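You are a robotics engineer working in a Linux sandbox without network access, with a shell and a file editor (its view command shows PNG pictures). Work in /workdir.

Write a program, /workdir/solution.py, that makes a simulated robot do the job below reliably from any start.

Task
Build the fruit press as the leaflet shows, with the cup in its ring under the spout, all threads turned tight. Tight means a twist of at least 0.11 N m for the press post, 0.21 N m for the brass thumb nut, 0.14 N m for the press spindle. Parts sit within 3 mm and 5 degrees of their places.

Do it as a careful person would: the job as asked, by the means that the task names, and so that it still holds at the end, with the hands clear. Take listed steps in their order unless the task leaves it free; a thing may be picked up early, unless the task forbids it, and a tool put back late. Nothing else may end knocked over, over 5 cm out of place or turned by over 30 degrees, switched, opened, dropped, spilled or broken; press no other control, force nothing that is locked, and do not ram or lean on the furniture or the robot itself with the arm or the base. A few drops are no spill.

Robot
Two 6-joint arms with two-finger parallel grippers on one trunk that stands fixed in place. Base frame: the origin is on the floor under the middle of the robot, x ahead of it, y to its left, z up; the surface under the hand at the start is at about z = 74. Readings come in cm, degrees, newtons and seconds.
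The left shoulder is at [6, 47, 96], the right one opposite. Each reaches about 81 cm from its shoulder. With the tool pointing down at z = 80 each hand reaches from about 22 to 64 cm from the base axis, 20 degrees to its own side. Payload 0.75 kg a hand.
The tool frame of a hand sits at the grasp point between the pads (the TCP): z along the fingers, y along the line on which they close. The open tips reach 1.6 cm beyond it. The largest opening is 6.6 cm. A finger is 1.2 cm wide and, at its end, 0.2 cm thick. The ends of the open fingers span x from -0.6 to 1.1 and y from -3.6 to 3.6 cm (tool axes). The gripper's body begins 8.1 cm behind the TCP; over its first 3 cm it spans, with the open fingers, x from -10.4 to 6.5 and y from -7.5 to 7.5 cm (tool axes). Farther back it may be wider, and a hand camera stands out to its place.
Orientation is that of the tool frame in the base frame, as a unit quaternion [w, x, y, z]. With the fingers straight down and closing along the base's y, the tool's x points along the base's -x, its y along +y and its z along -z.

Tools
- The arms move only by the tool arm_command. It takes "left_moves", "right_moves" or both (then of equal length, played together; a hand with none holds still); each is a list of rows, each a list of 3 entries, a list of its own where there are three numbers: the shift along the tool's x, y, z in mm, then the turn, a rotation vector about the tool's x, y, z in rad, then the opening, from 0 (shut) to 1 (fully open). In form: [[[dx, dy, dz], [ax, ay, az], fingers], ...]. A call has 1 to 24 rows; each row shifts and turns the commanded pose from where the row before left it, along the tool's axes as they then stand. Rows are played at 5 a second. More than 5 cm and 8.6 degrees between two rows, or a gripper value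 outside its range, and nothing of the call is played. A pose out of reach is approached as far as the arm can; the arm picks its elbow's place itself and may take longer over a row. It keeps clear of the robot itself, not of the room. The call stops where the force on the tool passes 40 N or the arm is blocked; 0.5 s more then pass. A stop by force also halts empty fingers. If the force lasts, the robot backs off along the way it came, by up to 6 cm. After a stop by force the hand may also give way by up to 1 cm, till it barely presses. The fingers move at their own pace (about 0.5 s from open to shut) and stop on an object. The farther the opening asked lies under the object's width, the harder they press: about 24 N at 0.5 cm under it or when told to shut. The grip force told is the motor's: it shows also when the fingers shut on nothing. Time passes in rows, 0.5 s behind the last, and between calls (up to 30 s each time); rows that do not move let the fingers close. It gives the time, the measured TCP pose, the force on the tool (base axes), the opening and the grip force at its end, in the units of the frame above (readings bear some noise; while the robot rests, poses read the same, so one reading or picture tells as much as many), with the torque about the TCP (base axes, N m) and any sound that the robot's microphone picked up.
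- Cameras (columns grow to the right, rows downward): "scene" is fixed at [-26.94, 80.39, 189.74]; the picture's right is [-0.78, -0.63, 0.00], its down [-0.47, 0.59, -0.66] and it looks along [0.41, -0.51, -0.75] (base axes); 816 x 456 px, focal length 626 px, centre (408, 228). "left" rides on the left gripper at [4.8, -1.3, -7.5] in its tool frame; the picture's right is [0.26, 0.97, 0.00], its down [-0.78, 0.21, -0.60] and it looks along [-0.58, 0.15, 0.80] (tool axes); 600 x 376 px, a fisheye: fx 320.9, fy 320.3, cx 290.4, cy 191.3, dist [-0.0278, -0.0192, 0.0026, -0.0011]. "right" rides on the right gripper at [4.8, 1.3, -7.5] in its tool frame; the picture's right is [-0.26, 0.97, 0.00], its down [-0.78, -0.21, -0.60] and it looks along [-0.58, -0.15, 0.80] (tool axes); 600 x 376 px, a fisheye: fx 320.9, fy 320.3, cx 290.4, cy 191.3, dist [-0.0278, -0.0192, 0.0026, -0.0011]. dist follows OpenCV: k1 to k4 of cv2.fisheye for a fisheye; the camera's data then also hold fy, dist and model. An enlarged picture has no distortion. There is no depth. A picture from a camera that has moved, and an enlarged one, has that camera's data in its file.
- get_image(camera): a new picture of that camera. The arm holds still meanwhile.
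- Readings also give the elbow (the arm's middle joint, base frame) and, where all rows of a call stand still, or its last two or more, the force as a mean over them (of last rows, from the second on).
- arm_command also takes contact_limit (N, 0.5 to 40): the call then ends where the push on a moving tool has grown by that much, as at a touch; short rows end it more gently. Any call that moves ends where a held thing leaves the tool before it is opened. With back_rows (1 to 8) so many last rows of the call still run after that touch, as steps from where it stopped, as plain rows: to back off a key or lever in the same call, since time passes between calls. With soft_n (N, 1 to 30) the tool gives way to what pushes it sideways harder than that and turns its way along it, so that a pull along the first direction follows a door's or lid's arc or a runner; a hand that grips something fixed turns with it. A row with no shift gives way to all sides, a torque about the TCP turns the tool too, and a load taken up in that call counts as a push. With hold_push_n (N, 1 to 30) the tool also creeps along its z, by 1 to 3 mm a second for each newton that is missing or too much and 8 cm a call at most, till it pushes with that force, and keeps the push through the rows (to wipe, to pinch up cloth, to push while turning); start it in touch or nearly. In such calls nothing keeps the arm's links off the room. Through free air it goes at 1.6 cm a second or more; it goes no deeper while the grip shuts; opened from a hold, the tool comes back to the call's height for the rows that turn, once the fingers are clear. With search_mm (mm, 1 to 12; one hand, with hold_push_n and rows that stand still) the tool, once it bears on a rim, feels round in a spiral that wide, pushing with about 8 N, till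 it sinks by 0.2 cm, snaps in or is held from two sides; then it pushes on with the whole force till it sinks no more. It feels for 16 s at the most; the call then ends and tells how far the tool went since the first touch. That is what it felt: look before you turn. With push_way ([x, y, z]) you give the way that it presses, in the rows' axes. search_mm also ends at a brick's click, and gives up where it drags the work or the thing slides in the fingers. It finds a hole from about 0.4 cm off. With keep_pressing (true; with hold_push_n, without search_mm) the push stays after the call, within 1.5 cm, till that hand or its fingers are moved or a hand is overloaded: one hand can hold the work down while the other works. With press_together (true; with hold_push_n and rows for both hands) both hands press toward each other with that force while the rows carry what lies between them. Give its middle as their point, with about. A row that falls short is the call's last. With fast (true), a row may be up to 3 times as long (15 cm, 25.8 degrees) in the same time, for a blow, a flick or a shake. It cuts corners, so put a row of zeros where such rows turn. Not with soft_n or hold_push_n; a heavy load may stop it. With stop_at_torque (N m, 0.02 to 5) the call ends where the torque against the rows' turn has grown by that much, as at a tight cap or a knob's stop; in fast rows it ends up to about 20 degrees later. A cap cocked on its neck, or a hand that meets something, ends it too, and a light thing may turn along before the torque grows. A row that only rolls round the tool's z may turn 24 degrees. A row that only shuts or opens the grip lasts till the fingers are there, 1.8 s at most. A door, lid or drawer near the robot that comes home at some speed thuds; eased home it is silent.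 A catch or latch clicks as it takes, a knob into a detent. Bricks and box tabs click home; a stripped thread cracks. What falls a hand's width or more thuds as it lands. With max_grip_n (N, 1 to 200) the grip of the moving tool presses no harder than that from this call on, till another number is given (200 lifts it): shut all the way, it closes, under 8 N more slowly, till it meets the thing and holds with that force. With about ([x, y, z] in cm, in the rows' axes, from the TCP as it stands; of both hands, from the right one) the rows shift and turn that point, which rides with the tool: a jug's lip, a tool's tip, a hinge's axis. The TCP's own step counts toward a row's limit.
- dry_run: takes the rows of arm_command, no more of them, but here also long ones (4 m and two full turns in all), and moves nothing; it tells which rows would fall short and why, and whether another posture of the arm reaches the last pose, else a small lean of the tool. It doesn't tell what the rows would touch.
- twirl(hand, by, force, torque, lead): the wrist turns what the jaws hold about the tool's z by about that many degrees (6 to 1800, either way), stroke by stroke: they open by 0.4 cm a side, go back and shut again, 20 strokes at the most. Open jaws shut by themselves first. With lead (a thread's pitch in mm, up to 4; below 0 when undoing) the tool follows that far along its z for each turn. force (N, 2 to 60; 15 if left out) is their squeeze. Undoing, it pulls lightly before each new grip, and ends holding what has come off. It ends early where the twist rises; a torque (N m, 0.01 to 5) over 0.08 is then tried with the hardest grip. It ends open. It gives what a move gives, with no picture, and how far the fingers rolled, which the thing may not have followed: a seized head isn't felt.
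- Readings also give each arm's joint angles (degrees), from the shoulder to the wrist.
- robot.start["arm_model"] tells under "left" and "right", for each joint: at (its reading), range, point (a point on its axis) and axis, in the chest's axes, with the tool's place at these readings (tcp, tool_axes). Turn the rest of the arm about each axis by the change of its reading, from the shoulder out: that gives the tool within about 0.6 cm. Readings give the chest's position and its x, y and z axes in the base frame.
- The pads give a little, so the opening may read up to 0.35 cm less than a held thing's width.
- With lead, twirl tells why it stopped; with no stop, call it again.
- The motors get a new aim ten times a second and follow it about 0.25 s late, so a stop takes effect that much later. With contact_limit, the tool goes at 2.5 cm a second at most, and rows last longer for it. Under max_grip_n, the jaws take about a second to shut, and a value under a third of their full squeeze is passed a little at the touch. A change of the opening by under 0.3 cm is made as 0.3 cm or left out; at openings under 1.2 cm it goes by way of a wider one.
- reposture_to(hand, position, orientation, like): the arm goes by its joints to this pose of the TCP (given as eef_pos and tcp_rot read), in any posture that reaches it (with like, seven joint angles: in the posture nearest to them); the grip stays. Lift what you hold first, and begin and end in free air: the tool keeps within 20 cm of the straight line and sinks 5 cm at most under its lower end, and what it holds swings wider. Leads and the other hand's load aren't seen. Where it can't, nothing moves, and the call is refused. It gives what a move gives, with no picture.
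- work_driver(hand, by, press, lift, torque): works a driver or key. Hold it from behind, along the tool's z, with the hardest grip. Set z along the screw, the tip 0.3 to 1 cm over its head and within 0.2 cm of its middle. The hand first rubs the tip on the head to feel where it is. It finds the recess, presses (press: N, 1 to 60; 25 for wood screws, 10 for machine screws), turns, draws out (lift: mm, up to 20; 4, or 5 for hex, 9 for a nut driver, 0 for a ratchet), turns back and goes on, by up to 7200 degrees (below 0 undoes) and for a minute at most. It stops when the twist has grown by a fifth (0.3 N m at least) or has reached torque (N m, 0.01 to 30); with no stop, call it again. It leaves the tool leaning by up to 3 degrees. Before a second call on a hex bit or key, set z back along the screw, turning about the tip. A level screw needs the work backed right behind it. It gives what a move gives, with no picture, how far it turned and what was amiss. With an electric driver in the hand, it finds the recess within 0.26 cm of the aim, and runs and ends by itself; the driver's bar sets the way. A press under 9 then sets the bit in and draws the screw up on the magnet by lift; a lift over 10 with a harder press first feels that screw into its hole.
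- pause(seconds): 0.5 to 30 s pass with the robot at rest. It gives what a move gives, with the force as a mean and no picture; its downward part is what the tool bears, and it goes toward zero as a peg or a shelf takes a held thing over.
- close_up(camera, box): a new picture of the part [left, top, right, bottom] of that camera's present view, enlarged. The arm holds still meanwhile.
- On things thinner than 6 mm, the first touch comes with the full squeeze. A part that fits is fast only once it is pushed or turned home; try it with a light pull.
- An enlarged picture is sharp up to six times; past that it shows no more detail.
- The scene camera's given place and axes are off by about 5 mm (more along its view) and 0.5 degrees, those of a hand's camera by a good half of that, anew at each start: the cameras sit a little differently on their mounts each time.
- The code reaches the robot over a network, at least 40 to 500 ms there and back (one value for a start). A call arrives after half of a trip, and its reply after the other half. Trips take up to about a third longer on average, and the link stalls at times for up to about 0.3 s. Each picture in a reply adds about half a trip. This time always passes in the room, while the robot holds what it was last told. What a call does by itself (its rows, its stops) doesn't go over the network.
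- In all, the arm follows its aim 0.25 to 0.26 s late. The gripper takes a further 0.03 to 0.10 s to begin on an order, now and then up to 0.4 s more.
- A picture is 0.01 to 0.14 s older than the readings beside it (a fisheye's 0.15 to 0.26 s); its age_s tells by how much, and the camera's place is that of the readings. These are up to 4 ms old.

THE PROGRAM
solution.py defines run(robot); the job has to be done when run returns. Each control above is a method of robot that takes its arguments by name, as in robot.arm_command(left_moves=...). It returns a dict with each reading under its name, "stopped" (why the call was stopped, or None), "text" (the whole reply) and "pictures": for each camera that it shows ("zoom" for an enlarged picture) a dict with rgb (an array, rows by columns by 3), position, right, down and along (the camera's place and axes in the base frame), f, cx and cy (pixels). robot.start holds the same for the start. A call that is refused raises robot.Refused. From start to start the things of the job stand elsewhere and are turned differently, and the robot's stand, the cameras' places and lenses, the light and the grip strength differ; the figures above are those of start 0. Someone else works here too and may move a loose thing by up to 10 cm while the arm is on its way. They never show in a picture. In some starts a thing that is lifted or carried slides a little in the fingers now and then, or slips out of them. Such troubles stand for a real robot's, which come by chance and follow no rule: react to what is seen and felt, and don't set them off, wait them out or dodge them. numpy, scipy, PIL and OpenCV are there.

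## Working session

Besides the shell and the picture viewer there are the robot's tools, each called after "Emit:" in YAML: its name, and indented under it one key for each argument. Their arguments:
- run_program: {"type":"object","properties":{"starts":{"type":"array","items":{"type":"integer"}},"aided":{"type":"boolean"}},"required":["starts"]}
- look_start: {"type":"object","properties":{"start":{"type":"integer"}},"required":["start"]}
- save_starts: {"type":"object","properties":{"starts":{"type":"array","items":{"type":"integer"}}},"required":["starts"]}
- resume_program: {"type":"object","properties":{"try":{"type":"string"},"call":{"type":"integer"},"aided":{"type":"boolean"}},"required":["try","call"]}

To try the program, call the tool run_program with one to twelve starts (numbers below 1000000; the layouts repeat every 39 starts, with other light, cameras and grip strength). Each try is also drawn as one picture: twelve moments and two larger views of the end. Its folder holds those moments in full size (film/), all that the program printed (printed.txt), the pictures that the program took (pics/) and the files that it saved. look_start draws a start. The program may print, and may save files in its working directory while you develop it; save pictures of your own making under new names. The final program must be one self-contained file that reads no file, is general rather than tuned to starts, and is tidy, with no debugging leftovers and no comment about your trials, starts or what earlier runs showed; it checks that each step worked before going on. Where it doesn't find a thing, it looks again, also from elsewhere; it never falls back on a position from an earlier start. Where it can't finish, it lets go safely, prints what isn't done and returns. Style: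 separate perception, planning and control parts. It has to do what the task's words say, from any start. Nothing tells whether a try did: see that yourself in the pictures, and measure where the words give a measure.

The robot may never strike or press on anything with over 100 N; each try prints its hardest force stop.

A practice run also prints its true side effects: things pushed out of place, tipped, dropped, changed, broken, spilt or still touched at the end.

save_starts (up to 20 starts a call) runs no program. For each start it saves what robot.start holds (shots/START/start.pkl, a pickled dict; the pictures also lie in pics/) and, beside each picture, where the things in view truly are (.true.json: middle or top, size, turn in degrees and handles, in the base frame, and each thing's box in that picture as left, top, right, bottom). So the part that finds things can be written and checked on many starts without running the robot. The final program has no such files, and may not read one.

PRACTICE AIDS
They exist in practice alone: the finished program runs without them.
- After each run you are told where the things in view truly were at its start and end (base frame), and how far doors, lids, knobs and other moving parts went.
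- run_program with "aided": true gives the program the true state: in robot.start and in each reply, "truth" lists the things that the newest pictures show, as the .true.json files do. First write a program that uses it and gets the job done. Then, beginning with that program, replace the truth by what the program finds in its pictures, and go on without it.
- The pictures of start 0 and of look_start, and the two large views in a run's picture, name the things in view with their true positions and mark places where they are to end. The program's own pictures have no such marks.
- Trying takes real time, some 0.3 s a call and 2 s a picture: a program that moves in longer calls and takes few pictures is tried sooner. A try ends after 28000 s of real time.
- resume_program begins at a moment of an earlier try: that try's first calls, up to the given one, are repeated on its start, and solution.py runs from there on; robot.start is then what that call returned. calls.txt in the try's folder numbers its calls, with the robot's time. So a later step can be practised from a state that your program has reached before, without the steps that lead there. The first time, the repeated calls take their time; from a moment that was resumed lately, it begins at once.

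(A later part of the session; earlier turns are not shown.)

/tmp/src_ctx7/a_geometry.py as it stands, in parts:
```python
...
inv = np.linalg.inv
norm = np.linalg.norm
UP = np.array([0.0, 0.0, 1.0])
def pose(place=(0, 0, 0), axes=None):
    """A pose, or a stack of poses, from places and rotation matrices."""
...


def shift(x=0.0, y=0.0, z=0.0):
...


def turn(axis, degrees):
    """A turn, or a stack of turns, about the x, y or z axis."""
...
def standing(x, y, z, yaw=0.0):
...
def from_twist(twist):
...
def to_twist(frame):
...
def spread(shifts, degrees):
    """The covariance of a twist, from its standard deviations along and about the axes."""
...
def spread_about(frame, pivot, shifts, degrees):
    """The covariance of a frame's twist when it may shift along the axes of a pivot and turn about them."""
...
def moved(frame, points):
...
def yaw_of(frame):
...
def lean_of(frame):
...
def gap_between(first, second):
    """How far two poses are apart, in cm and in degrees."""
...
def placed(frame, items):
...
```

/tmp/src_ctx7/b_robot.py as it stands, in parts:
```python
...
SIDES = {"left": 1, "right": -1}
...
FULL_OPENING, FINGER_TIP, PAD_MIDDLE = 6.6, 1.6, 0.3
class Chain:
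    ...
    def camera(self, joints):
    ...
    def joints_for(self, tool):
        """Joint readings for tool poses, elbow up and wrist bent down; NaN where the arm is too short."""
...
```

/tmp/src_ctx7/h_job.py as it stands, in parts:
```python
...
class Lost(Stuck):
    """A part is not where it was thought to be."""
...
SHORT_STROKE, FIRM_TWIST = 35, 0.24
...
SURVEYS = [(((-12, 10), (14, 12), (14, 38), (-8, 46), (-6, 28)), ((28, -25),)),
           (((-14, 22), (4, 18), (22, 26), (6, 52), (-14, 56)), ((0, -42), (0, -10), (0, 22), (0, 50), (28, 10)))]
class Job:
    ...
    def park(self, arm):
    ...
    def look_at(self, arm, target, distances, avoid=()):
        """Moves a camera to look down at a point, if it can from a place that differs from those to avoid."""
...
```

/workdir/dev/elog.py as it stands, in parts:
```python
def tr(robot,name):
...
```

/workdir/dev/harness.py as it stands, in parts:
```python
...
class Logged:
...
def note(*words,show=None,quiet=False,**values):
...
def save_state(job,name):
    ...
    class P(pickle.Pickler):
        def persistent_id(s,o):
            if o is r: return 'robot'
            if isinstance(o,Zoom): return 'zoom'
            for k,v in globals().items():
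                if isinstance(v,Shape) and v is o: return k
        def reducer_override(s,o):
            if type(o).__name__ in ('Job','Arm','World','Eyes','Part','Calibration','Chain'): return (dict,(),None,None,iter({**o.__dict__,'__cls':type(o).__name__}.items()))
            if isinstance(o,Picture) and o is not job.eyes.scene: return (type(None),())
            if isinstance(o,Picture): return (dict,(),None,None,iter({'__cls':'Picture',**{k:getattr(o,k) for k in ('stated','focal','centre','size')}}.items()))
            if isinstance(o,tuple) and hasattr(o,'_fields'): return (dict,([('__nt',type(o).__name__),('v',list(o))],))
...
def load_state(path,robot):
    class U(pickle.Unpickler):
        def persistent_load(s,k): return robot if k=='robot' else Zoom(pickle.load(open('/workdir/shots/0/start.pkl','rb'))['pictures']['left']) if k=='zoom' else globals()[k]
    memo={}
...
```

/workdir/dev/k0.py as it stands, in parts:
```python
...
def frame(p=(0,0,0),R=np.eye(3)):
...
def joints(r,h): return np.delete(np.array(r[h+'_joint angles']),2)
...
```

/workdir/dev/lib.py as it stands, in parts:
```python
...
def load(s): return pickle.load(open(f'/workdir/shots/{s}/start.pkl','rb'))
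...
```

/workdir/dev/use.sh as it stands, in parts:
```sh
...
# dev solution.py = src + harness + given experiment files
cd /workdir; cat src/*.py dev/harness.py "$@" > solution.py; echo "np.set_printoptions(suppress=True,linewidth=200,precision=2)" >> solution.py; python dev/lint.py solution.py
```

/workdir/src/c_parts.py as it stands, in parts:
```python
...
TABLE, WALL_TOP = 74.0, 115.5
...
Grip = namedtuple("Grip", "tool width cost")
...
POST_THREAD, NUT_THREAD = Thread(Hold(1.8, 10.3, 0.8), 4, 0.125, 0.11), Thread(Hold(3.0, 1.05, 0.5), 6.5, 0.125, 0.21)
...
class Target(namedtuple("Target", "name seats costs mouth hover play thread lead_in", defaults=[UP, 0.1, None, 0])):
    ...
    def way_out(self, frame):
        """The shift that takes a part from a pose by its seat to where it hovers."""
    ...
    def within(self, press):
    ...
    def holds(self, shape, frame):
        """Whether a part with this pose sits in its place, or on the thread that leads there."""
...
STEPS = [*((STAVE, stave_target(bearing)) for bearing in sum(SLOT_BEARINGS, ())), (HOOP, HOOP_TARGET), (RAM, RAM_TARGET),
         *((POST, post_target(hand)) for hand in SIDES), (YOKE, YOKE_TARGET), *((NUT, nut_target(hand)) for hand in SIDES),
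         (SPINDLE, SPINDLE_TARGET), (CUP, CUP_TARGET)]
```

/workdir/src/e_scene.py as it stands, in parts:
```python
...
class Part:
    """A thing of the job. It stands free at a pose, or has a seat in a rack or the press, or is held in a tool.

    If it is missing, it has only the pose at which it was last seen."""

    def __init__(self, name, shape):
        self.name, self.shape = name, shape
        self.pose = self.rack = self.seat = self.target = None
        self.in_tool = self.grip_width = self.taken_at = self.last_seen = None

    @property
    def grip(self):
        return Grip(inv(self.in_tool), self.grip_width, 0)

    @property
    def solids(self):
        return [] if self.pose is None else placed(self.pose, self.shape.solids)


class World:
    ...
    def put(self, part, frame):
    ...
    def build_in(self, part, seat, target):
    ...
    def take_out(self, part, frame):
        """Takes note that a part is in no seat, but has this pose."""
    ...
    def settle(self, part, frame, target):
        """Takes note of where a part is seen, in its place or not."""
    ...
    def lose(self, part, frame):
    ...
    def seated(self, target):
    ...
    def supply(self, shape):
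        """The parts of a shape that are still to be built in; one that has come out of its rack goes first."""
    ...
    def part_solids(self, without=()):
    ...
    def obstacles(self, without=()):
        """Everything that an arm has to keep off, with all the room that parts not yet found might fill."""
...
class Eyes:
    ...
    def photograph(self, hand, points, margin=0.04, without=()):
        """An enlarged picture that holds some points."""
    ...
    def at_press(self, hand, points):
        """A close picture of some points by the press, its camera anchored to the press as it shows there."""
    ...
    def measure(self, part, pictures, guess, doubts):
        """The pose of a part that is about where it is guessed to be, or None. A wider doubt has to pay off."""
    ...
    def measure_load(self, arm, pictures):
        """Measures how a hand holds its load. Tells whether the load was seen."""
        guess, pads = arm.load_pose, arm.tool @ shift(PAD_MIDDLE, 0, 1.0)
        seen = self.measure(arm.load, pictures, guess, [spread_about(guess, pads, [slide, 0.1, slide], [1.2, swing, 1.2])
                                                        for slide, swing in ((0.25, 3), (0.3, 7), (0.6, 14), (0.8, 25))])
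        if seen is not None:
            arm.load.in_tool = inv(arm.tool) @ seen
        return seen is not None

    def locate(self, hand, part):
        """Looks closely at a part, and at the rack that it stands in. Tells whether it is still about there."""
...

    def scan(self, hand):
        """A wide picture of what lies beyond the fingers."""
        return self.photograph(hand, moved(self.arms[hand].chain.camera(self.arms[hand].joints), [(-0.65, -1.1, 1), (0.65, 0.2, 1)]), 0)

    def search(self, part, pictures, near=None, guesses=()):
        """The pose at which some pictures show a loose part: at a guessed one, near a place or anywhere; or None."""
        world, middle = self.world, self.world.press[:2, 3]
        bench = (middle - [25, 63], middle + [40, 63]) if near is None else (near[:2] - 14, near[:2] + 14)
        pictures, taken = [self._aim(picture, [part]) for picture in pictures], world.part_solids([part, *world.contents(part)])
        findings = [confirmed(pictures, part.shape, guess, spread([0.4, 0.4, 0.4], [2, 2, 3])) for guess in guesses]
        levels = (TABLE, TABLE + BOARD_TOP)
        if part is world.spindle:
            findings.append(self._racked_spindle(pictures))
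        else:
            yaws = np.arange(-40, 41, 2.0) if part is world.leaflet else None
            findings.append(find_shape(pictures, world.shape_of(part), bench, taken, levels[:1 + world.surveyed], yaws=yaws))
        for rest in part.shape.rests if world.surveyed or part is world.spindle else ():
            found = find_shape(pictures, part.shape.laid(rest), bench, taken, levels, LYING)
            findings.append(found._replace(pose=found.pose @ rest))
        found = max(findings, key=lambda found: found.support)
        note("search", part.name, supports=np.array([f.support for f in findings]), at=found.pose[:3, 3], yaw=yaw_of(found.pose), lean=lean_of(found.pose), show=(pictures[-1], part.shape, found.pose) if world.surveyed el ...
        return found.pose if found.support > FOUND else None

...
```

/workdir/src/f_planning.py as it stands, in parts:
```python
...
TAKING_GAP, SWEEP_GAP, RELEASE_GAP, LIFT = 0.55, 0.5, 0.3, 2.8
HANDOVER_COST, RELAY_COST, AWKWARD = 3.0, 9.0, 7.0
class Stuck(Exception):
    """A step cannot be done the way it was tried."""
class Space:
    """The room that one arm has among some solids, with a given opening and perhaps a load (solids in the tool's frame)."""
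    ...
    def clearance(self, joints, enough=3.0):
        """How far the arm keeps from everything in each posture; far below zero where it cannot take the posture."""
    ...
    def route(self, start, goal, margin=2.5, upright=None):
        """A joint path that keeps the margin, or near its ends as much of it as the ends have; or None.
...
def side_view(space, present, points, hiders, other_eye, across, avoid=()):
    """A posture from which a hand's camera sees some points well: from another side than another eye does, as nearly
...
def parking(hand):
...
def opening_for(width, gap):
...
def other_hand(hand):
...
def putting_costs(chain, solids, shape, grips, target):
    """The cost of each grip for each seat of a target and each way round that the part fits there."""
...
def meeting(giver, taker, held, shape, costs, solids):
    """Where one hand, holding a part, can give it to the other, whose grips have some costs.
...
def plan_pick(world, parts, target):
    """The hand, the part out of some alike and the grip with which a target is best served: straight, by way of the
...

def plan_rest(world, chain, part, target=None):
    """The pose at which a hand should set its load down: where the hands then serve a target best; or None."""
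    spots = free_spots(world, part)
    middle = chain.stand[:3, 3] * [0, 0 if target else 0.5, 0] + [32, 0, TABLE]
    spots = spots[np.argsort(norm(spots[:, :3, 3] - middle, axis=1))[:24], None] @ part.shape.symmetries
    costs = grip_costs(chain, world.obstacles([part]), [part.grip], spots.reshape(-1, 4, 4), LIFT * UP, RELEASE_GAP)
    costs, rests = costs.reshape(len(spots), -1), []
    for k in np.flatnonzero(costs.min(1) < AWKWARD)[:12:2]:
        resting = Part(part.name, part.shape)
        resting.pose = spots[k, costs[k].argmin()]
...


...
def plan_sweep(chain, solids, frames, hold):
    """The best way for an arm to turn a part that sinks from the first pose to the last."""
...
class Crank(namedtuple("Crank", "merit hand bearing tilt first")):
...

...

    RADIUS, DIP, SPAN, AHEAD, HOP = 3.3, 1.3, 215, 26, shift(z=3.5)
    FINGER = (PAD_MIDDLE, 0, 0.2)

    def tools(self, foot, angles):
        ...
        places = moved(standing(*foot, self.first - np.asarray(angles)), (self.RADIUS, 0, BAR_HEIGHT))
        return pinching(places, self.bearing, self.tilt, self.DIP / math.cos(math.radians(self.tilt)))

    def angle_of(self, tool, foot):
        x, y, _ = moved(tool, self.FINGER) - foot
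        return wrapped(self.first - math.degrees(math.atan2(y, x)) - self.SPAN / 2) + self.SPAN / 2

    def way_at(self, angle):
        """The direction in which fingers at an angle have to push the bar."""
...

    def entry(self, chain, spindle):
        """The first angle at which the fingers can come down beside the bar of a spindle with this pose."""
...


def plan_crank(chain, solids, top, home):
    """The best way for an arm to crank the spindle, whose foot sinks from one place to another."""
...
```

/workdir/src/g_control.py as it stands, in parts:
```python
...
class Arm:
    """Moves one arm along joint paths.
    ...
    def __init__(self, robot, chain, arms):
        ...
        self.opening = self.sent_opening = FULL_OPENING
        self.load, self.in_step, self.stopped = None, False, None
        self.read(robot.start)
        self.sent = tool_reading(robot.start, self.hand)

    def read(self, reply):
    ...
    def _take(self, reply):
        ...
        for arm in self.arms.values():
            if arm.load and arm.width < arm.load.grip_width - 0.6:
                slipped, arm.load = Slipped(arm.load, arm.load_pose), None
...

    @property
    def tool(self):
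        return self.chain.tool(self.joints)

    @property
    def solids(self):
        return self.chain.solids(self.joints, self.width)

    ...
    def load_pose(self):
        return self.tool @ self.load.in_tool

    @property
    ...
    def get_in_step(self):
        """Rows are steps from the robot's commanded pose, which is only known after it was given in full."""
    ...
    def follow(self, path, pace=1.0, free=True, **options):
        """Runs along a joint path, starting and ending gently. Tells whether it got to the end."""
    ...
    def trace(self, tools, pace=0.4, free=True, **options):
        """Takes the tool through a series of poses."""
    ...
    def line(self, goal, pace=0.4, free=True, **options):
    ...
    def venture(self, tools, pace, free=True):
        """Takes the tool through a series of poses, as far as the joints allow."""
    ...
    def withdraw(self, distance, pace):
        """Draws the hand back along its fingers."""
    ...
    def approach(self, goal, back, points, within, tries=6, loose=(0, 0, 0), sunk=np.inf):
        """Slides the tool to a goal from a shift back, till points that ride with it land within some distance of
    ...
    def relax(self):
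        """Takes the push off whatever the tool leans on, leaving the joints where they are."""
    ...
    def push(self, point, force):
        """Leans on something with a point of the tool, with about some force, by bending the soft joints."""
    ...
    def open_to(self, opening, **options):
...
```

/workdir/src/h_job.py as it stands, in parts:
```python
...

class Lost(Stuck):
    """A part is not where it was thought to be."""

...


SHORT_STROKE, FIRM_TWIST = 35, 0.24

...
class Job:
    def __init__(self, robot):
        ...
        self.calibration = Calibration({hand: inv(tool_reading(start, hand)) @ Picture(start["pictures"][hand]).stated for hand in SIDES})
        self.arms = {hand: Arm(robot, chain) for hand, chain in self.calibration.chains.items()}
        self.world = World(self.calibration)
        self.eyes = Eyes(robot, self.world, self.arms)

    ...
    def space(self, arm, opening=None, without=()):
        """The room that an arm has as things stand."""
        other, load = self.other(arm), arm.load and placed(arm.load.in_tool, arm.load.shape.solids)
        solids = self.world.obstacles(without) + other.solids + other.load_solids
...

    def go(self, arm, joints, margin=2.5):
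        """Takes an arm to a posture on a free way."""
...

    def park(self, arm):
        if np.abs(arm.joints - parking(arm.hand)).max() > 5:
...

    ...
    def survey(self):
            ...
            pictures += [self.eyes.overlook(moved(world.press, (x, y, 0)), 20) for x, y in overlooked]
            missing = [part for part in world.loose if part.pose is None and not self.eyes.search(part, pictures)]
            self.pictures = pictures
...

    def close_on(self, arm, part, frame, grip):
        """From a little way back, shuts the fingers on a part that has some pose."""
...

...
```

```bash
cd /workdir; cat > dev/ed.py <<'E'
def sub(path,old,new,count=1):
    path='/workdir/src/'+path if '/' not in path else path
    s=open(path).read(); assert s.count(old)>=1,(path,old); assert count!=1 or s.count(old)==1,(path,old,s.count(old)); open(path,'w').write(s.replace(old,new))
def cut(path,first,last,new):
    """replace from marker first up to (not incl.) marker last (None = end)"""
    path='/workdir/src/'+path if '/' not in path else path
    s=open(path).read(); a=s.index(first); b=len(s) if last is None else s.index(last,a); open(path,'w').write(s[:a]+new+s[b:])
E
python - <<'E'
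exec(open('dev/ed.py').read())
P='e_scene.py'
sub(P,'''is held in a tool.''','''is held in a hand.''')
sub(P,'''        self.pose = self.rack = self.seat = self.target = None
        self.in_tool = self.grip_width = self.taken_at = self.last_seen = None
''','''        self.pose = self.rack = self.seat = self.target = self.taken_at = self.last_seen = None
''')
sub(P,'''    @property
    def grip(self):
        return Grip(inv(self.in_tool), self.grip_width, 0)

''','')
sub(P,"arm.load.in_tool = inv(arm.tool) @ seen","arm.in_tool = inv(arm.tool) @ seen")
P='f_planning.py'
sub(P,"def plan_rest(world, chain, part, target=None):","def plan_rest(world, chain, part, grip, target):")
sub(P,"where the hands then serve a target best; or None.","close by, or where a target is then served best; or None.")
sub(P,"[part.grip]","[grip]")
P='g_control.py'
sub(P,"        self.load, self.in_step, self.stopped = None, False, None\n","        self.load = self.in_tool = self.load_width = self.stopped = None\n        self.in_step, self.bias = False, np.eye(4)\n")
sub(P,"arm.width < arm.load.grip_width - 0.6","arm.width < arm.load_width - 0.6")
sub(P,'''        return self.tool @ self.load.in_tool
''','''        return self.tool @ self.in_tool

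    @property
    def grip(self):
        return Grip(inv(self.in_tool), self.load_width, 0)
''')
P='h_job.py'
cut(P,"class Lost(Stuck)","SHORT_STROKE","")
sub(P,"SHORT_STROKE, FIRM_TWIST = 35, 0.24","SHORT_STROKE, FIRM_TWIST, CRANK_PUSH = 35, 0.24, 11.0")
sub(P,"""        self.arms = {hand: Arm(robot, chain) for hand, chain in self.calibration.chains.items()}
""","""        self.arms = {}
        self.arms.update({hand: Arm(robot, chain, self.arms) for hand, chain in self.calibration.chains.items()})
""")
sub(P,"placed(arm.load.in_tool, arm.load.shape.solids)","placed(arm.in_tool, arm.load.shape.solids)")
cut(P,"    def go(self","    def park(",'''    def route(self, arm, joints, margin):
        """A free way to a posture, if possible one that keeps the load upright; or None."""
        space = self.space(arm)
        path = space.route(arm.joints, joints, margin, arm.in_tool[:3, 2]) if arm.load else None
        return space.route(arm.joints, joints, margin) if path is None else path

    def go(self, arm, joints, margin=2.5):
        """Takes an arm to a posture on a free way."""
        other = self.other(arm)
        if np.isnan(joints).any():
            raise Stuck(f"the place is out of the {arm.hand} arm's reach")
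        if np.abs(joints - arm.joints).max() < 0.01:
            return
        if not other.load and Space(arm.chain, other.solids).clearance(joints[None])[0] < 3:
            self.park(other)
        path = self.route(arm, joints, margin)
        if path is None and np.abs(joints - parking(arm.hand)).max() > 5:
            self.park(other)
            path = self.route(arm, joints, margin)
        if path is None:
            raise Stuck(f"no free way for the {arm.hand} arm")
        if not arm.follow(path, 0.8 if arm.load else 1.0):
            raise Stuck(f"the {arm.hand} arm was stopped on its way")

''')
cut(P,"            missing = [part for part in world.loose","    def close_on(",'''            for part in world.loose:
                if part.pose is None:
                    world.put(part, self.eyes.search(part, pictures))
            unseen = [part for part in world.loose if part.pose is None and part is not world.leaflet]
            self.pictures = pictures
            if not unseen:
                world.surveyed = True
                return
        raise Stuck(f"the {unseen[0].name} is not found")

''')
cut(P,"    def close_on(",None,'''    def lost(self, part, sign):
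        """Takes note that a part is not where it was thought to be, and gives the trouble to raise."""
        self.world.lose(part, part.pose)
        return Stuck(f"the {part.name} has to be found again: {sign}")

    def find(self, part, target):
        """Looks for a missing part from several places: first about where it was last seen, then all over the bench."""
        world, near, pictures = self.world, moved(part.last_seen, part.shape.middle), []
        guesses = [frame for frame in (part.last_seen, part.taken_at, world.press @ target.seats[0], world.press @ target.home)
                   if frame is not None and norm(frame[:2, 3] - near[:2]) < 8]
        all_over = [moved(world.press, (x, y * side, 0)) for side in (1, -1) for x, y in SURVEYS[0][0]]
        for spots, about in (([near] * 2, near), ([near], near), (all_over, None)):
            for x, y, _ in spots:
                spot = np.array([x, y, TABLE + 2])
                arm = min(self.arms.values(), key=lambda arm: norm(arm.chain.stand[:3, 3] - spot))
                if self.look_at(arm, spot, (36, 42), [picture.camera[:3, 3] for picture in pictures]):
                    pictures.append(self.eyes.scan(arm.hand))
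            seen = self.eyes.search(part, pictures, about, guesses) if pictures else None
            if seen is not None:
                part.last_seen = None
                world.settle(part, seen, target)
                return
        raise Stuck(f"the {part.name} is not found")

    def study(self, part):
        """Measures from two places close by how a part lies on its side, as it may lean on something."""
        middle, pictures = moved(part.pose, part.shape.middle), []
        arm = min(self.arms.values(), key=lambda arm: norm(arm.chain.stand[:3, 3] - middle))
        for _ in range(2):
            if self.look_at(arm, middle, (17, 20, 24), [picture.camera[:3, 3] for picture in pictures]):
                pictures.append(self.eyes.photograph(arm.hand, moved(part.pose, part.shape.corners), 0.1, [part]))
        for shifts, degrees in ((0.7, 7), (0.3, 4)):
            seen = self.eyes.measure(part, pictures, part.pose, [spread_about(part.pose, pose(middle), shifts, degrees)])
            if seen is None:
                raise self.lost(part, "it no longer lies where it did")
            part.pose = seen

    def close_on(self, arm, part, frame, grip):
        """From a little way back, shuts the fingers on a part that has some pose. Tells whether they hold it."""
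        goal = frame @ grip.tool
        arm.line(goal @ shift(z=-1.8), 0.5)
        arm.approach(goal, -1.2 * goal[:3, 2], [(PAD_MIDDLE, 0, 1.0)], 0.2, 4)
        if arm.stopped:
            return False
        error = to_twist(inv(goal) @ arm.tool)
        arm.open_to(0)
        note("closed", part.name, width=arm.width, wanted=grip.width, error=error * [1, 1, 1, 57, 57, 57], grip=self.robot.last[arm.hand + "_gripper_force"])
        if not -0.45 < arm.width - grip.width < 0.25:
            return False
        arm.load, arm.load_width, arm.in_tool = part, arm.width, inv(grip.tool @ from_twist(error * [1, 0, 1, 0, 1, 0]))
        return True

    def let_go(self, arm):
        arm.load = None
        if not arm.opening:
            arm.open_to(opening_for(arm.width + 0.1, RELEASE_GAP))
        arm.withdraw(2, 0.25)
        arm.withdraw(3, 0.5)

    def lift(self, arm, way):
        """Lifts a load out of its seat. Tells whether it came; one that binds is eased and then pulled straight up."""
        start = arm.tool
        for attempt in range(3):
            if attempt:
                arm.relax()
                arm.push((PAD_MIDDLE, 0, 1.0), (2 + 2 * attempt) * UP)
            arm.line(pose(way) @ start, 0.3, free=False)
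            note("lifted", rise=(arm.tool - start)[:3, 3], force=arm.force)
            if (arm.tool - start)[2, 3] > way[2] - 1.2:
                return True
        arm.line(start, 0.3, free=False)
        return False

    def pick_up(self, parts, target):
        """Takes one of some like parts. Gives the arm that holds it."""
        world = self.world
        if lean_of(parts[0].pose) > 20:
            self.study(parts[0])
        cost, hand, part, variant, grip = plan_pick(world, parts, target)
        if not np.isfinite(cost):
            raise Stuck(f"no hand can grip the {part.name}")
        note("pick", part.name, hand, cost=cost, width=grip.width, at=moved(grip.tool, (PAD_MIDDLE, 0, 1)), tilt=180 - lean_of(part.pose @ variant @ grip.tool))
        arm = self.arms[hand]
        arm.opening = opening_for(grip.width, TAKING_GAP)
        self.go(arm, arm.chain.joints_for(part.pose @ variant @ grip.tool @ shift(z=-5)))
        if not self.eyes.locate(hand, part):
            raise self.lost(part, "it is no longer where it was")
        if not self.close_on(arm, part, part.pose @ variant, grip):
            raise self.lost(part, "the fingers missed it")
        part.taken_at, in_press = part.pose, inv(world.press) @ part.pose
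        world.take_out(part, None)
        by_seat = norm((in_press - target.seats[0])[:3, 3]) < 2.5
        if not self.lift(arm, world.press[:3, :3] @ target.way_out(in_press) if by_seat else LIFT * UP):
            part.pose = arm.load_pose
            self.let_go(arm)
            raise Stuck(f"the {part.name} binds in its seat")
        return arm

    def hand_over(self, giver, target):
        """Passes a load to the other hand. Tells whether there is a way to do that."""
        taker, part, world = self.other(giver), giver.load, self.world
        costs = putting_costs(taker.chain, world.obstacles(), part.shape, part.shape.grips, target.within(world.press)).min((1, 2))
        met = meeting(giver.chain, taker.chain, giver.grip, part.shape, np.where(costs < AWKWARD - 1, costs, np.inf), world.obstacles())
        if not met:
            return False
        _, posture, grip = met
        note("hand over", part.name, cost=met[0], at=moved(grip.tool, (PAD_MIDDLE, 0, 1)))
        self.go(giver, posture)
        self.eyes.measure_load(giver, [self.eyes.photograph(giver.hand, moved(giver.load_pose, part.shape.corners))])
        taker.opening = opening_for(grip.width, TAKING_GAP)
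        self.go(taker, taker.chain.joints_for(giver.load_pose @ grip.tool @ shift(z=-5)))
        seen = self.eyes.locate_load(taker, giver)
        if seen is None or not self.close_on(taker, part, seen, grip):
            raise Stuck(f"the {taker.hand} hand does not get hold of the {part.name}")
        self.let_go(giver)
        self.park(giver)
        return True

    def set_down(self, arm, target=None):
        """Puts a load on a free spot, from where a target can be served if one is given."""
        part = arm.load
        spot = plan_rest(self.world, arm.chain, part, arm.grip, target)
        if spot is None:
            raise Stuck(f"there is no place to set the {part.name} down")
        note("set down", part.name, at=(inv(self.world.press) @ spot)[:3, 3])
        self.go(arm, arm.chain.joints_for(shift(z=LIFT) @ spot @ inv(arm.in_tool)))
        arm.line(shift(z=-0.4) @ spot @ inv(arm.in_tool), 0.25, free=False)
        arm.relax()
        part.pose = pose((*arm.load_pose[:2, 3], spot[2, 3]), spot[:3, :3])
        self.let_go(arm)

    def choose_seat(self, arm, target):
        """The seat at which a hand can best let go of its load, turning the load's frame to suit; or None."""
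        shape, world = arm.load.shape, self.world
        costs = putting_costs(arm.chain, world.obstacles(), shape, [arm.grip], target.within(world.press))[0]
        seat, way = np.unravel_index(costs.argmin(), costs.shape)
        note("seat", target.name, cost=costs.min(), seat=seat)
        if costs.min() > AWKWARD:
            return None
        arm.in_tool = arm.in_tool @ inv(shape.symmetries[way])
        return target.seats[seat]

    def attend(self, arm, joints, frame, shape, avoid=()):
        """Before a hand goes to a posture, brings the other one's camera to watch a part that will then have a pose."""
        other, world = self.other(arm), self.world
        coming = arm.chain.solids(joints, arm.width)
        points = moved(frame, shape.corners + (shape.middle - shape.corners) * [0, 0, 0.1])
        points = np.vstack([points, *[points[points[:, 2] < points[:, 2].mean()]] * 2])
        space = Space(other.chain, world.obstacles() + arm.solids + arm.load_solids + coming + placed(frame, shape.solids))
        posture = side_view(space, other.joints, points, world.part_solids() + coming, arm.chain.camera(joints)[:3, 3],
                            arm.chain.tool(joints)[:3, 1], avoid)
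        if posture is not None:
            self.go(other, posture)

    def look_at_seat(self, shape, *frames):
        points = np.vstack([moved(frame, shape.corners) for frame in frames])
        return [self.eyes.at_press(hand, points) for hand in SIDES]

    def aim(self, arm, target, seat, avoid):
        """Brings a load to hover by its seat and measures it from two sides. Tells whether it hangs about as thought."""
        shape, press, thought = arm.load.shape, self.world.press, arm.in_tool
        hover = press @ pose(target.way_out(seat)) @ seat
        posture = arm.chain.joints_for(hover @ inv(thought))
        self.attend(arm, posture, hover, shape, avoid)
        self.go(arm, posture)
        seen = self.eyes.measure_load(arm, self.look_at_seat(shape, arm.load_pose, press @ seat))
        return seen and gap_between(thought, arm.in_tool)[1] < 7

    def put_in(self, arm, target, seat):
        """Feeds a load into its seat. Tells whether it went in; if not, it is drawn out again."""
        press, corners, floor = self.world.press, arm.load.shape.corners, seat[2, 3]

        def tool_at(height):
            return press @ shift(z=height - floor) @ seat @ inv(arm.in_tool)

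        def height():
            return (inv(press) @ arm.load_pose)[2, 3]

        if height() > target.mouth + 2:
            arm.line(tool_at(target.mouth + 1.1), 0.3)
        above = 0.3 if target.thread else 0.05
        foot = moved(arm.in_tool, corners[corners[:, 2] < 0.5])
        arm.approach(tool_at(target.mouth + above), 0.8 * UP, foot, target.play, loose=UP, sunk=above + 0.35)
        lag, entered = np.clip(height() - target.mouth - above, 0, 0.8), max(target.mouth - 0.3, (target.mouth + floor) / 2)
        for goal in (target.mouth - 0.75, floor - 0.25, floor - 0.7):
            if goal < target.mouth - 0.7:
                arm.line(tool_at(goal - lag) @ arm.bias, 0.22, free=False)
                note("pushed", goal=goal - floor, lag=lag, at=to_twist(inv(press @ seat) @ arm.load_pose) * [1, 1, 1, 57, 57, 57], force=arm.force)
                if height() > entered or height() < floor + 0.15:
                    break
        if not floor - 0.35 < height() < min(floor + 0.3, entered):
            arm.line(tool_at(target.mouth + target.hover[2]), 0.25, free=False)
            return False
        if target.lead_in:
            turned = np.linspace(0, target.lead_in, 10)[1:]
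            sunk = np.minimum(height(), floor) - floor - 0.2 - target.thread.pitch * turned / 360
            arm.venture(press @ seat @ standing(0, 0, sunk, -turned) @ inv(arm.in_tool) @ arm.bias, 0.35, free=False)
            note("led in", at=to_twist(inv(press @ seat) @ arm.load_pose) * [1, 1, 1, 57, 57, 57], force=arm.force, torque=arm.torque)
        return True

    def slide_in(self, arm, target, seat):
        """Sets a load down short of its seat and slides it there. Tells whether it got there; if not, it is drawn back."""
        press = self.world.press
        goal, back = press @ shift(z=-0.1) @ seat @ inv(arm.in_tool), press[:3, :3] @ (target.hover * [1, 1, 0])
        arm.line(pose(back) @ goal, 0.25, free=False)
        arm.line(pose(back / 3) @ goal, 0.25, free=False)
        off = arm.approach(goal, back / 3, [arm.in_tool[:3, 3]], target.play, loose=UP)
        note("slid", at=to_twist(inv(self.world.press @ seat) @ arm.load_pose) * [1, 1, 1, 57, 57, 57], force=arm.force)
        if off > 0.2:
            arm.line(pose(back) @ goal, 0.25, free=False)
        return off <= 0.2

    def inspect(self, arm, part, doubt):
        """Measures a part that this hand has let go of in the press, and checks that it sits in its place."""
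        world, target = self.world, part.target
        for attempt in range(2):
            self.attend(arm, arm.joints, part.pose, part.shape, [self.other(arm).eye] * attempt)
            pictures = self.look_at_seat(part.shape, part.pose)
            seen = self.eyes.measure(part, pictures, world.press @ part.seat, [doubt, 9 * doubt])
            if seen is not None:
                note("placed", part.name, off=to_twist(inv(world.press @ part.seat) @ seen) * [1, 1, 1, 57, 57, 57], at=(inv(world.press) @ seen)[:3, 3], yaw=yaw_of(inv(world.press) @ seen))
            if seen is not None and (attempt or target.holds(part.shape, inv(world.press) @ seen)):
                world.settle(part, seen, target)
                if not part.target:
                    raise Stuck(f"the {part.name} does not sit in its place")
                return
        raise self.lost(part, "it is not seen in its place")

    def fit_part(self, shape, target):
        """Brings a part of some shape into its seat."""
        eyes = []
        for attempt in range(8):
            arm = next((arm for arm in self.arms.values() if arm.load), None) or self.pick_up(self.world.supply(shape), target)
            part, seat = arm.load, self.choose_seat(arm, target)
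            if seat is None:
                if not self.hand_over(arm, target):
                    self.set_down(arm, target)
            elif self.aim(arm, target, seat, eyes[attempt % 2:]) and (self.slide_in if target.hover[0] else self.put_in)(arm, target, seat):
                arm.relax()
                self.world.build_in(part, seat @ turn("z", -target.lead_in) if target.thread else target.home, target)
                self.let_go(arm)
                self.inspect(arm, part, spread([0.1, 0.1, 0.3], [2, 2, 2 + target.lead_in / 10]))
                return
            else:
                eyes.append(self.other(arm).eye)
        raise Stuck(f"the {target.name} does not go in")

    def stroke(self, arm, sweep, thread, frame, degrees, steps=1, **options):
        """Grips a part, turns it by up to some degrees, and swings back open.

        Gives the turn, and the greatest twist at the ends of the steps in which it was made."""
        bearings = sweep.bearings[:1 + round(degrees / 5)]
        frames = frame @ shift(z=thread.pitch * (bearings - bearings[0]) / 360)
        tools, twists = sweep.tools(frames, bearings), []
        arm.open_to(0)
        if not -0.45 < arm.width - thread.hold.width < 0.25:
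            raise Stuck("the fingers miss the part that they are to turn")
        for piece in np.array_split(tools[1:], min(steps, len(tools) - 1)):
            through = arm.trace(piece, 1.3 if degrees > SHORT_STROKE else 0.7, free=False, **options)
            twists.append(arm.torque[2])
            if not through:
                break
        reached = gap_between(tools, arm.tool)[1].argmin()
        note("stroke", turned=bearings[0] - bearings[reached], width=arm.width, twist=np.array(twists), off=to_twist(inv(tools[reached]) @ arm.tool)[:3], true=tr(self.robot, 'press post' if thread is POST_THREAD else 'brass thumb nut'))
        arm.opening = opening_for(thread.hold.width, SWEEP_GAP)
        if not through or steps > 1:
            arm.open_to(arm.opening)
        if not through:
            arm.get_in_step()
        arm.trace(sweep.tools(frames[reached], bearings[reached::-1]), 1.3)
        return bearings[0] - bearings[reached], max(twists)

    def screw_home(self, part, target):
        """Turns a post or a nut, which sits on its thread, down till it is tight.

        Long strokes take it most of the way. In short ones the fingers, which hold more than the twist that is asked
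        for, slip on it without being thrown off. The last stroke goes in steps, to read the twist."""
        thread, world, home = target.thread, self.world, target.home
        ends = [world.press @ target.seats[0], world.press @ home]
        sweeps = [plan_sweep(arm.chain, world.obstacles([part]), ends, thread.hold) for arm in self.arms.values()]
        if not any(sweeps):
            raise Stuck(f"no hand can turn the {target.name}")
        sweep = max(sweep for sweep in sweeps if sweep)
        arm, other = self.arms[sweep.hand], self.arms[other_hand(sweep.hand)]
        note("sweep", sweep.hand, tilt=sweep.tilt, span=np.ptp(sweep.bearings))

        def seat_with(left):
            return home @ shift(z=thread.pitch * left / 360)

        for attempt in range(4):
            left = np.clip(360 * (part.seat[2, 3] - home[2, 3]) / thread.pitch, 0, 360 * thread.turns)
            long_strokes = attempt < 2 and left > 450
            if Space(arm.chain, other.solids).clearance(arm.chain.joints_for(sweep.tools(ends[0], sweep.bearings))).min() < 3:
                self.park(other)
            arm.opening = opening_for(thread.hold.width, SWEEP_GAP)
            first = sweep.tools(world.press @ seat_with(left), sweep.bearings[0])
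            self.go(arm, arm.chain.joints_for(first @ shift(z=-2)))
            arm.line(first, 0.4)
            due, twists = left - 240 if long_strokes else min(1.3 * left + 120, 700), [0, 0]
            while due > 20 and min(twists[-2:]) < FIRM_TWIST:
                if long_strokes:
                    turned, twist = self.stroke(arm, sweep, thread, world.press @ seat_with(left), due, stop_at_torque=0.27)
                    due = due if turned > min(due, np.ptp(sweep.bearings)) - 30 else 0
                else:
                    turned, twist = self.stroke(arm, sweep, thread, world.press @ seat_with(left), SHORT_STROKE)
                due, left, twists = due - max(turned, 20), max(0, left - turned), twists + [twist]
                world.build_in(part, seat_with(left), target)
            twist = 0 if long_strokes else self.stroke(arm, sweep, thread, world.press @ seat_with(left), SHORT_STROKE, 7)[1]
            self.let_go(arm)
            self.inspect(arm, part, spread([0.03, 0.03, 0.3], [0.2, 0.2, 2]))
            if part.seat[2, 3] - home[2, 3] < 0.06 and twist > 1.25 * thread.twist:
                return
        raise Stuck(f"the {target.name} does not get tight")

    def push_round(self, arm, crank, foot, start):
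        """Makes one stroke of a crank. Tells whether the bar has stood firm against a hard push."""
        for angle in np.arange(start, crank.SPAN, 30):
            tools = crank.tools(foot, np.linspace(angle, min(angle + 30, crank.SPAN), 4)[1:])
            arm.trace(tools, 0.35, free=False)
            reached = crank.angle_of(arm.tool, foot)
            lag = crank.angle_of(tools[-1], foot) - reached
            note("push", angle=int(reached), lag=lag, up=(arm.tool - tools[-1])[2, 3], F=-arm.force @ crank.way_at(reached))
            if lag > 15 or arm.stopped:
                for share in (0.6, 0.8, 1.0):
                    before = crank.angle_of(arm.tool, foot)
                    arm.push(crank.FINGER, share * CRANK_PUSH * (crank.way_at(before) - 0.2 * UP))
                    felt, went = -arm.force @ crank.way_at(before), crank.angle_of(arm.tool, foot) - reached
                    note("lean", went=went, up=(arm.tool - tools[-1])[2, 3], F=felt, force=arm.force, radius=norm((moved(arm.tool, crank.FINGER) - foot)[:2]))
                    if went > 30 or arm.stopped:
                        break
                arm.relax()
                return went < 30 and felt > 0.75 * CRANK_PUSH
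        return False

    def crank_home(self, part, target):
        """Pushes the spindle's bar round, half a turn at a time, till the spindle bears hard on the ram."""
        world, pitch = self.world, target.thread.pitch
        ends = [(world.press @ seat)[:3, 3] for seat in (target.seats[0], target.home)]
        cranks = [plan_crank(arm.chain, world.obstacles([part]), *ends) for arm in self.arms.values()]
        if not any(cranks):
            raise Stuck(f"no hand can turn the {target.name}")
        crank = max(crank for crank in cranks if crank)
        arm = self.arms[crank.hand]
        note("crank", crank)
        for _ in range(2 * target.thread.turns + 6):
            arm.opening, foot = 0, part.pose[:3, 3]
            start = crank.entry(arm.chain, part.pose)
            bar = start + (crank.first - yaw_of(part.pose) - start) % 180
            self.go(arm, arm.chain.joints_for(crank.HOP @ crank.tools(foot, start)), 1.5)
            arm.line(crank.tools(foot, start), 0.4, free=False)
            firm = self.push_round(arm, crank, foot, start)
            reached = crank.angle_of(arm.tool, foot)
            if not arm.in_step:
                arm.get_in_step()
            arm.line(crank.tools(foot, reached - 8), 0.35, free=False)
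            arm.line(crank.HOP @ crank.tools(foot, reached - 8), 0.4)
            turned = max(0, reached + crank.AHEAD - bar)
            world.build_in(part, standing(0, 0, part.seat[2, 3] - pitch * turned / 360, yaw_of(part.seat) - turned), target)
            self.inspect(arm, part, spread([0.05, 0.05, 0.12], [0.7, 0.7, 10]))
            if firm and part.seat[2, 3] < target.home[2, 3] + 0.3:
                arm.opening = FULL_OPENING / 2
                return
        raise Stuck(f"the {target.name} does not get tight")

    def install(self, shape, target):
        """Does one step of the leaflet, or what is left of it."""
        for part in self.world.missing:
            self.find(part, target)
        if not self.world.seated(target):
            self.fit_part(shape, target)
        if target.thread:
            (self.screw_home if target.thread.hold else self.crank_home)(self.world.seated(target), target)

    def free_hands(self):
        """After some trouble, takes the push off both arms and draws empty hands back from what they are at."""
        for arm in self.arms.values():
            if not arm.in_step:
                arm.get_in_step()
            if not arm.load and (not arm.opening or self.space(arm).clearance(arm.joints[None])[0] < 1):
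                arm.relax()
                self.let_go(arm)

    def persist(self, work, *details, attempts=6):
        """Does some work, and after each trouble gets the hands free and takes it up again."""
        for attempt in range(attempts):
            try:
                if attempt:
                    self.free_hands()
                return work(*details)
            except (Stuck, self.robot.Refused) as trouble:
                if isinstance(trouble, Slipped):
                    self.world.lose(trouble.part, trouble.frame)
                if attempt == attempts - 1:
                    raise Stuck(trouble) from trouble
                print(f"Trying again, since {trouble}.")
                note("trouble", trouble)

    def stand_clear(self):
        """Sets down whatever a hand still holds and takes both hands away from the press."""
        for arm in self.arms.values():
            if arm.load:
                self.set_down(arm)
        for arm in self.arms.values():
            self.park(arm)


def run(robot):
    job, steps = Job(robot), list(STEPS)
    try:
        job.persist(job.wake, attempts=2)
        job.persist(job.survey, attempts=3)
        while steps:
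            job.persist(job.install, *steps[0])
            steps.pop(0)
    except Stuck as trouble:
        print(f"Not done, since {trouble}: {', '.join(target.name for _, target in steps)}.")
    try:
        job.persist(job.stand_clear, attempts=3)
    except Stuck as trouble:
        print(f"The hands are not clear of the work, since {trouble}.")
''')
sub('g_control.py','''    @property
    def solids(self):
        return self.chain''','''    @property
    def eye(self):
        return self.chain.camera(self.joints)[:3, 3]

    @property
    def solids(self):
        return self.chain''')
sub('e_scene.py','''    def scan(self, hand):''','''    def locate_load(self, arm, holder):
        """The pose at which one hand's camera sees the other hand's load, or None."""
        guess, part = holder.load_pose, holder.load
        picture = self.photograph(arm.hand, moved(guess, part.shape.corners), 0.1)
        return self.measure(part, [picture], guess, [spread_about(guess, holder.tool, shifts, degrees)
                                                     for shifts, degrees in ((0.3, 2), (0.5, 5))])

    def scan(self, hand):''')
E
cat dev/lint.py; cat dev/t18.py | head -40
```

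```text
import sys,symtable,builtins,ast
src=open(sys.argv[1]).read(); top=symtable.symtable(src,'s','exec')
known={s.get_name() for s in top.get_symbols() if s.is_assigned() or s.is_imported() or s.is_namespace()}|set(dir(builtins))
used=set()
def walk(t):
    for s in t.get_symbols():
        if s.is_referenced() and (s.is_global() or t is top):
            used.add(s.get_name())
            if s.get_name() not in known: print('undefined',s.get_name(),'in',t.get_name(),t.get_lineno())
        if len(sys.argv)>2 and t.get_type()=='function' and s.is_local() and not s.is_referenced() and s.get_name() not in('_','self','.0') and not any(s.get_name() in [x.get_name() for x in c.get_symbols() if x.is_free()] for c in t.get_children()): print('unused local',s.get_name(),'in',t.get_name(),t.get_lineno())
    for c in t.get_children(): walk(c)
walk(top)
if len(sys.argv)>2:
    print('unused globals',sorted(known-used-set(dir(builtins))))
    tree=ast.parse(src); attrs={n.attr for n in ast.walk(tree) if isinstance(n,ast.Attribute) and isinstance(n.ctx,ast.Load)}
    print('unused methods',[c.name+'.'+f.name for c in tree.body if isinstance(c,ast.ClassDef) for f in c.body if isinstance(f,ast.FunctionDef) and f.name not in attrs and not f.name.startswith('__')])
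    print('unused attrs',sorted({n.attr for n in ast.walk(tree) if isinstance(n,ast.Attribute) and isinstance(n.ctx,ast.Store)}-attrs))
t0=__import__('time').time()
exec(open('/workdir/dev/lib.py').read())
print('load',time.time()-t0,{k:len(v.grips) for k,v in dict(STAVE=STAVE,RAM=RAM,CUP=CUP,HOOP=HOOP,YOKE=YOKE,POST=POST,NUT=NUT,SPINDLE=SPINDLE).items()})
B=pickle.load(open('dev/bases.pkl','rb')); LAY=pickle.load(open('dev/layouts.pkl','rb'))
class Cal: pass
def world(s):
    c=Cal(); c.press=standing(*B[s][:2,3],74); W=World(c); put_truth(W,LAY[s]); W.surveyed=True; W.leaflet.pose=c.press@shift(60,0,-50); return W
def rate(W,parts,seat,lift,hover):
    sh=parts[0].shape; out={}
    for h in SIDES:
        src=grip_costs(h,W.obstacles(parts if len(parts)==1 else ()),sh.grips,np.concatenate([p.pose@sh.symmetries for p in parts]),(0,0,lift),0.55).min(1)
        dst=grip_costs(h,W.obstacles(parts),sh.grips,W.press@seat@(sh.symmetries if sh is not SPINDLE else turn('z',np.arange(0,360,20))),hover,0.25).min(1)
        if sh is STAVE: dst=np.minimum(dst,.5+grip_costs(h,W.obstacles(parts),sh.grips,W.press@shift(z=1.15)@seat@sh.symmetries,(0,0,1.8),0.25).min(1))
        if sh is YOKE: src=np.minimum(src,1+grip_costs(h,W.obstacles(parts),sh.grips,np.concatenate([parts[0].pose@sh.symmetries@shift(z=1.05)@turn('x',a)@shift(z=-.9) for a in (-10,10)]),(0,0,1.5),0.55).min(1))
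        out[h]=(src.min(),dst.min(),(src+dst).min())
    d=min(out,key=lambda h:out[h][2]); c=out[d][2]
    if c<6: return d[0]+'%.0f'%c
    a=min(out,key=lambda h:out[h][0]); b=min(out,key=lambda h:out[h][1]); return '[%s%.0f|%s%.0f>%s%.0f]'%(d[0],c,a[0],out[a][0],b[0],out[b][1])
if __name__=='__main__':
  for s in sorted(range(39),key=lambda s:(round(B[s][0,3]/5),B[s][1,3])):
    W=world(s); r=[]; todo=list(W.staves)
    for b in sum(SLOT_BEARINGS,()):
        seat=turn('z',b)@shift(SLOT_RADIUS,0,TRAY_FLOOR); r.append(rate(W,todo,seat,2.5,(0,0,3))); p=todo.pop(0); p.pose=W.press@seat
    r.append('/')
    for p,seat,lift,hover in ((W.hoop,shift(z=14.15),1.5,(0,0,2.5)),(W.ram,shift(z=5.65),1.5,(0,0,11)),(W.posts[1],shift(0,10.8,6.77+1.3),2.5,(0,0,1)),(W.posts[0],shift(0,-10.8,6.77+1.3),2.5,(0,0,1)),(W.yoke,standing(0,0,17.97,90),1.5,(0,0,3.6)),
        (W.nuts[1],shift(0,10.8,20.5),1.5,(0,0,1)),(W.nuts[0],shift(0,-10.8,20.5),1.5,(0,0,1)),(W.spindle,shift(z=19.9),2.5,(0,0,1)),(W.cup,shift(-12.2,0,1.2),1.5,(-4,0,.3))):
        if p is W.spindle: p.pose=W.post_rack.pose@SPINDLE_SEAT@turn('z',90)
        r.append(p.name[0].upper()+rate(W,[p],seat,lift,hover)); p.pose=W.press@seat
    print(s,B[s][:2,3].round(0),' '.join(f'{k}:{x}' for k,x in enumerate(r) if '[' in x or x[-1] in '345'),flush=True)
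print(time.time()-t0)
```

```bash
cd /workdir; export OMP_NUM_THREADS=1 OPENBLAS_NUM_THREADS=1; python - <<'E'
exec(open('dev/ed.py').read())
P='h_job.py'
sub(P,'''    def route(self, arm, joints, margin):''','''    def make_room(self, arm, postures):
        """Parks the other arm if it is in the way of some postures."""
        other = self.other(arm)
        if not other.load and Space(arm.chain, other.solids).clearance(postures).min() < 3:
            self.park(other)

    def route(self, arm, joints, margin):''')
sub(P,'''        other = self.other(arm)
        if np.isnan(joints).any():''','''        if np.isnan(joints).any():''')
sub(P,'''        if not other.load and Space(arm.chain, other.solids).clearance(joints[None])[0] < 3:
            self.park(other)
''','''        self.make_room(arm, joints[None])
''')
sub(P,'''            self.park(other)
            path = self.route''','''            self.park(self.other(arm))
            path = self.route''')
sub(P,'''        arm, other = self.arms[sweep.hand], self.arms[other_hand(sweep.hand)]
''','''        arm = self.arms[sweep.hand]
''')
sub(P,'''            if Space(arm.chain, other.solids).clearance(arm.chain.joints_for(sweep.tools(ends[0], sweep.bearings))).min() < 3:
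                self.park(other)
''','''            self.make_room(arm, arm.chain.joints_for(sweep.tools(ends[0], sweep.bearings)))
''')
sub(P,"def stroke(self, arm, sweep, thread, frame, degrees, steps=1, **options):","def stroke(self, arm, sweep, part, degrees, steps=1, **options):")
sub(P,'''        bearings = sweep.bearings[:1 + round(degrees / 5)]
        frames = frame @ shift''','''        thread, bearings = part.target.thread, sweep.bearings[:1 + round(degrees / 5)]
        frames = self.world.press @ part.seat @ shift''')
sub(P,'''raise Stuck("the fingers miss the part that they are to turn")''','''raise self.lost(part, "the fingers that were to turn it missed it")''')
sub(P,"self.stroke(arm, sweep, thread, world.press @ seat_with(left), ","self.stroke(arm, sweep, part, ",3)
sub(P,'''            first = sweep.tools(world.press @ seat_with(left), sweep.bearings[0])
''','''            world.build_in(part, seat_with(left), target)
            first = sweep.tools(part.pose, sweep.bearings[0])
''')
sub(P,'''            self.go(arm, arm.chain.joints_for(crank.HOP @ crank.tools(foot, start)), 1.5)
''','''            self.make_room(arm, arm.chain.joints_for(crank.tools(foot, np.linspace(start, crank.SPAN, 6))))
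            self.go(arm, arm.chain.joints_for(crank.HOP @ crank.tools(foot, start)), 1.0)
''')
sub(P,"standing(0, 0, part.seat[2, 3] - pitch * turned / 360, yaw_of(part.seat) - turned), target)","part.seat @ standing(0, 0, -pitch * turned / 360, -turned), target)")
sub(P,"crank.FINGER","crank.finger",2)
sub(P,'''                self.world.build_in(part, seat @ turn("z", -target.lead_in) if target.thread else target.home, target)
''','''                yaw = yaw_of(inv(self.world.press) @ arm.load_pose)
                self.world.build_in(part, standing(*seat[:3, 3], yaw) if target.thread else target.home, target)
''')
sub(P,"[2, 2, 2 + target.lead_in / 10]","[2, 2, 3]")
sub(P,'''        if height() > target.mouth + 2:
''','''        lead = seat @ standing(0, 0, -0.3, -np.linspace(0, target.lead_in, 10)[1:])
        if target.lead_in:
            self.make_room(arm, arm.chain.joints_for(press @ lead @ inv(arm.in_tool)))
        if height() > target.mouth + 2:
''')
cut(P,"            turned = np.linspace(0, target.lead_in","            note(\"led in\"",'''            arm.venture(press @ shift(z=-lag) @ lead @ inv(arm.in_tool) @ arm.bias, 0.35, free=False)
''')
P='f_planning.py'
sub(P,'''    FINGER = (PAD_MIDDLE, 0, 0.2)
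''','''
    @property
    def finger(self):
        """The point of the tool that is level with the bar."""
        return PAD_MIDDLE, 0, FINGER_TIP - self.DIP / math.cos(math.radians(self.tilt))
''')
sub(P,"self.tilt, self.DIP / math.cos(math.radians(self.tilt)))","self.tilt, FINGER_TIP - self.finger[2])")
sub(P,"moved(tool, self.FINGER)","moved(tool, self.finger)")
sub('dev/harness.py',"""                if isinstance(v,Shape) and v is o: return k
""","""                if isinstance(v,Shape) and v is o: return k
            if isinstance(o,Target):
                for k,(_,t) in enumerate(STEPS):
                    if t is o: return k
""")
sub('dev/harness.py',"def persistent_load(s,k): return robot if","def persistent_load(s,k): return STEPS[k][1] if isinstance(k,int) else robot if")
E
cat dev/t56.py; ls runs | grep -c 034; ls runs/034_start3/cases
```

```text
exec(open('/workdir/dev/t44.py').read().split("if __name__")[0])
K=[(0,0,0),(0,0,8),(4,0,8),(-4,0,8)]
for folder in sorted(glob.glob('/workdir/runs/035_*')):
    g=glob.glob(folder+'/cases/*close*')
    if not g: continue
    c=load_case(g[0]); G=c['guess']; job=load_state(glob.glob(folder+'/state/*survey*')[0],None); W=job.world
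    for sh,dg in ((.7,7),(.3,4)): G=fit_shape(c['pictures'][1:3],SPINDLE,G,spread_about(G,pose(moved(G,SPINDLE.middle)),sh,dg)).pose
    W.spindle.pose=G; t1=time.process_time()
    for p,h in zip(W.posts,SIDES): W.build_in(p,shift(0,SIDES[h]*STUD_SPAN,LUG_TOP))
    for p,h in zip(W.nuts,SIDES): W.build_in(p,shift(0,SIDES[h]*STUD_SPAN,19.72))
    for p,b in zip(W.staves,sum(SLOT_BEARINGS,())): W.build_in(p,stave_target(b).seats[0])
    for p,T in ((W.hoop,HOOP_TARGET),(W.ram,RAM_TARGET),(W.yoke,YOKE_TARGET)): W.build_in(p,T.seats[0])
    try:
        pk=plan_pick(W,[W.spindle],SPINDLE_TARGET); g=pk.grip[1]; tool=W.spindle.pose@pk.grip[0]@g.tool
        print(folder[-7:],'%.1fs'%(time.process_time()-t1),moved(W.spindle.pose,K)[:,2]-74,pk.hand,'cost %.1f'%pk.cost,g.width,moved(g.tool,(.3,0,1)),'in part %.0f'%(180-lean_of(g.tool)),'tilt %.0f'%(180-lean_of(tool)),'tip z',moved(tool,[(.3,g.width/2+.55,1.6),(.3,-g.width/2-.55,1.6)])[:,2]-74)
    except Stuck as e: print(folder[-7:],e,moved(W.spindle.pose,K))
12
0060_survey.pkl
```

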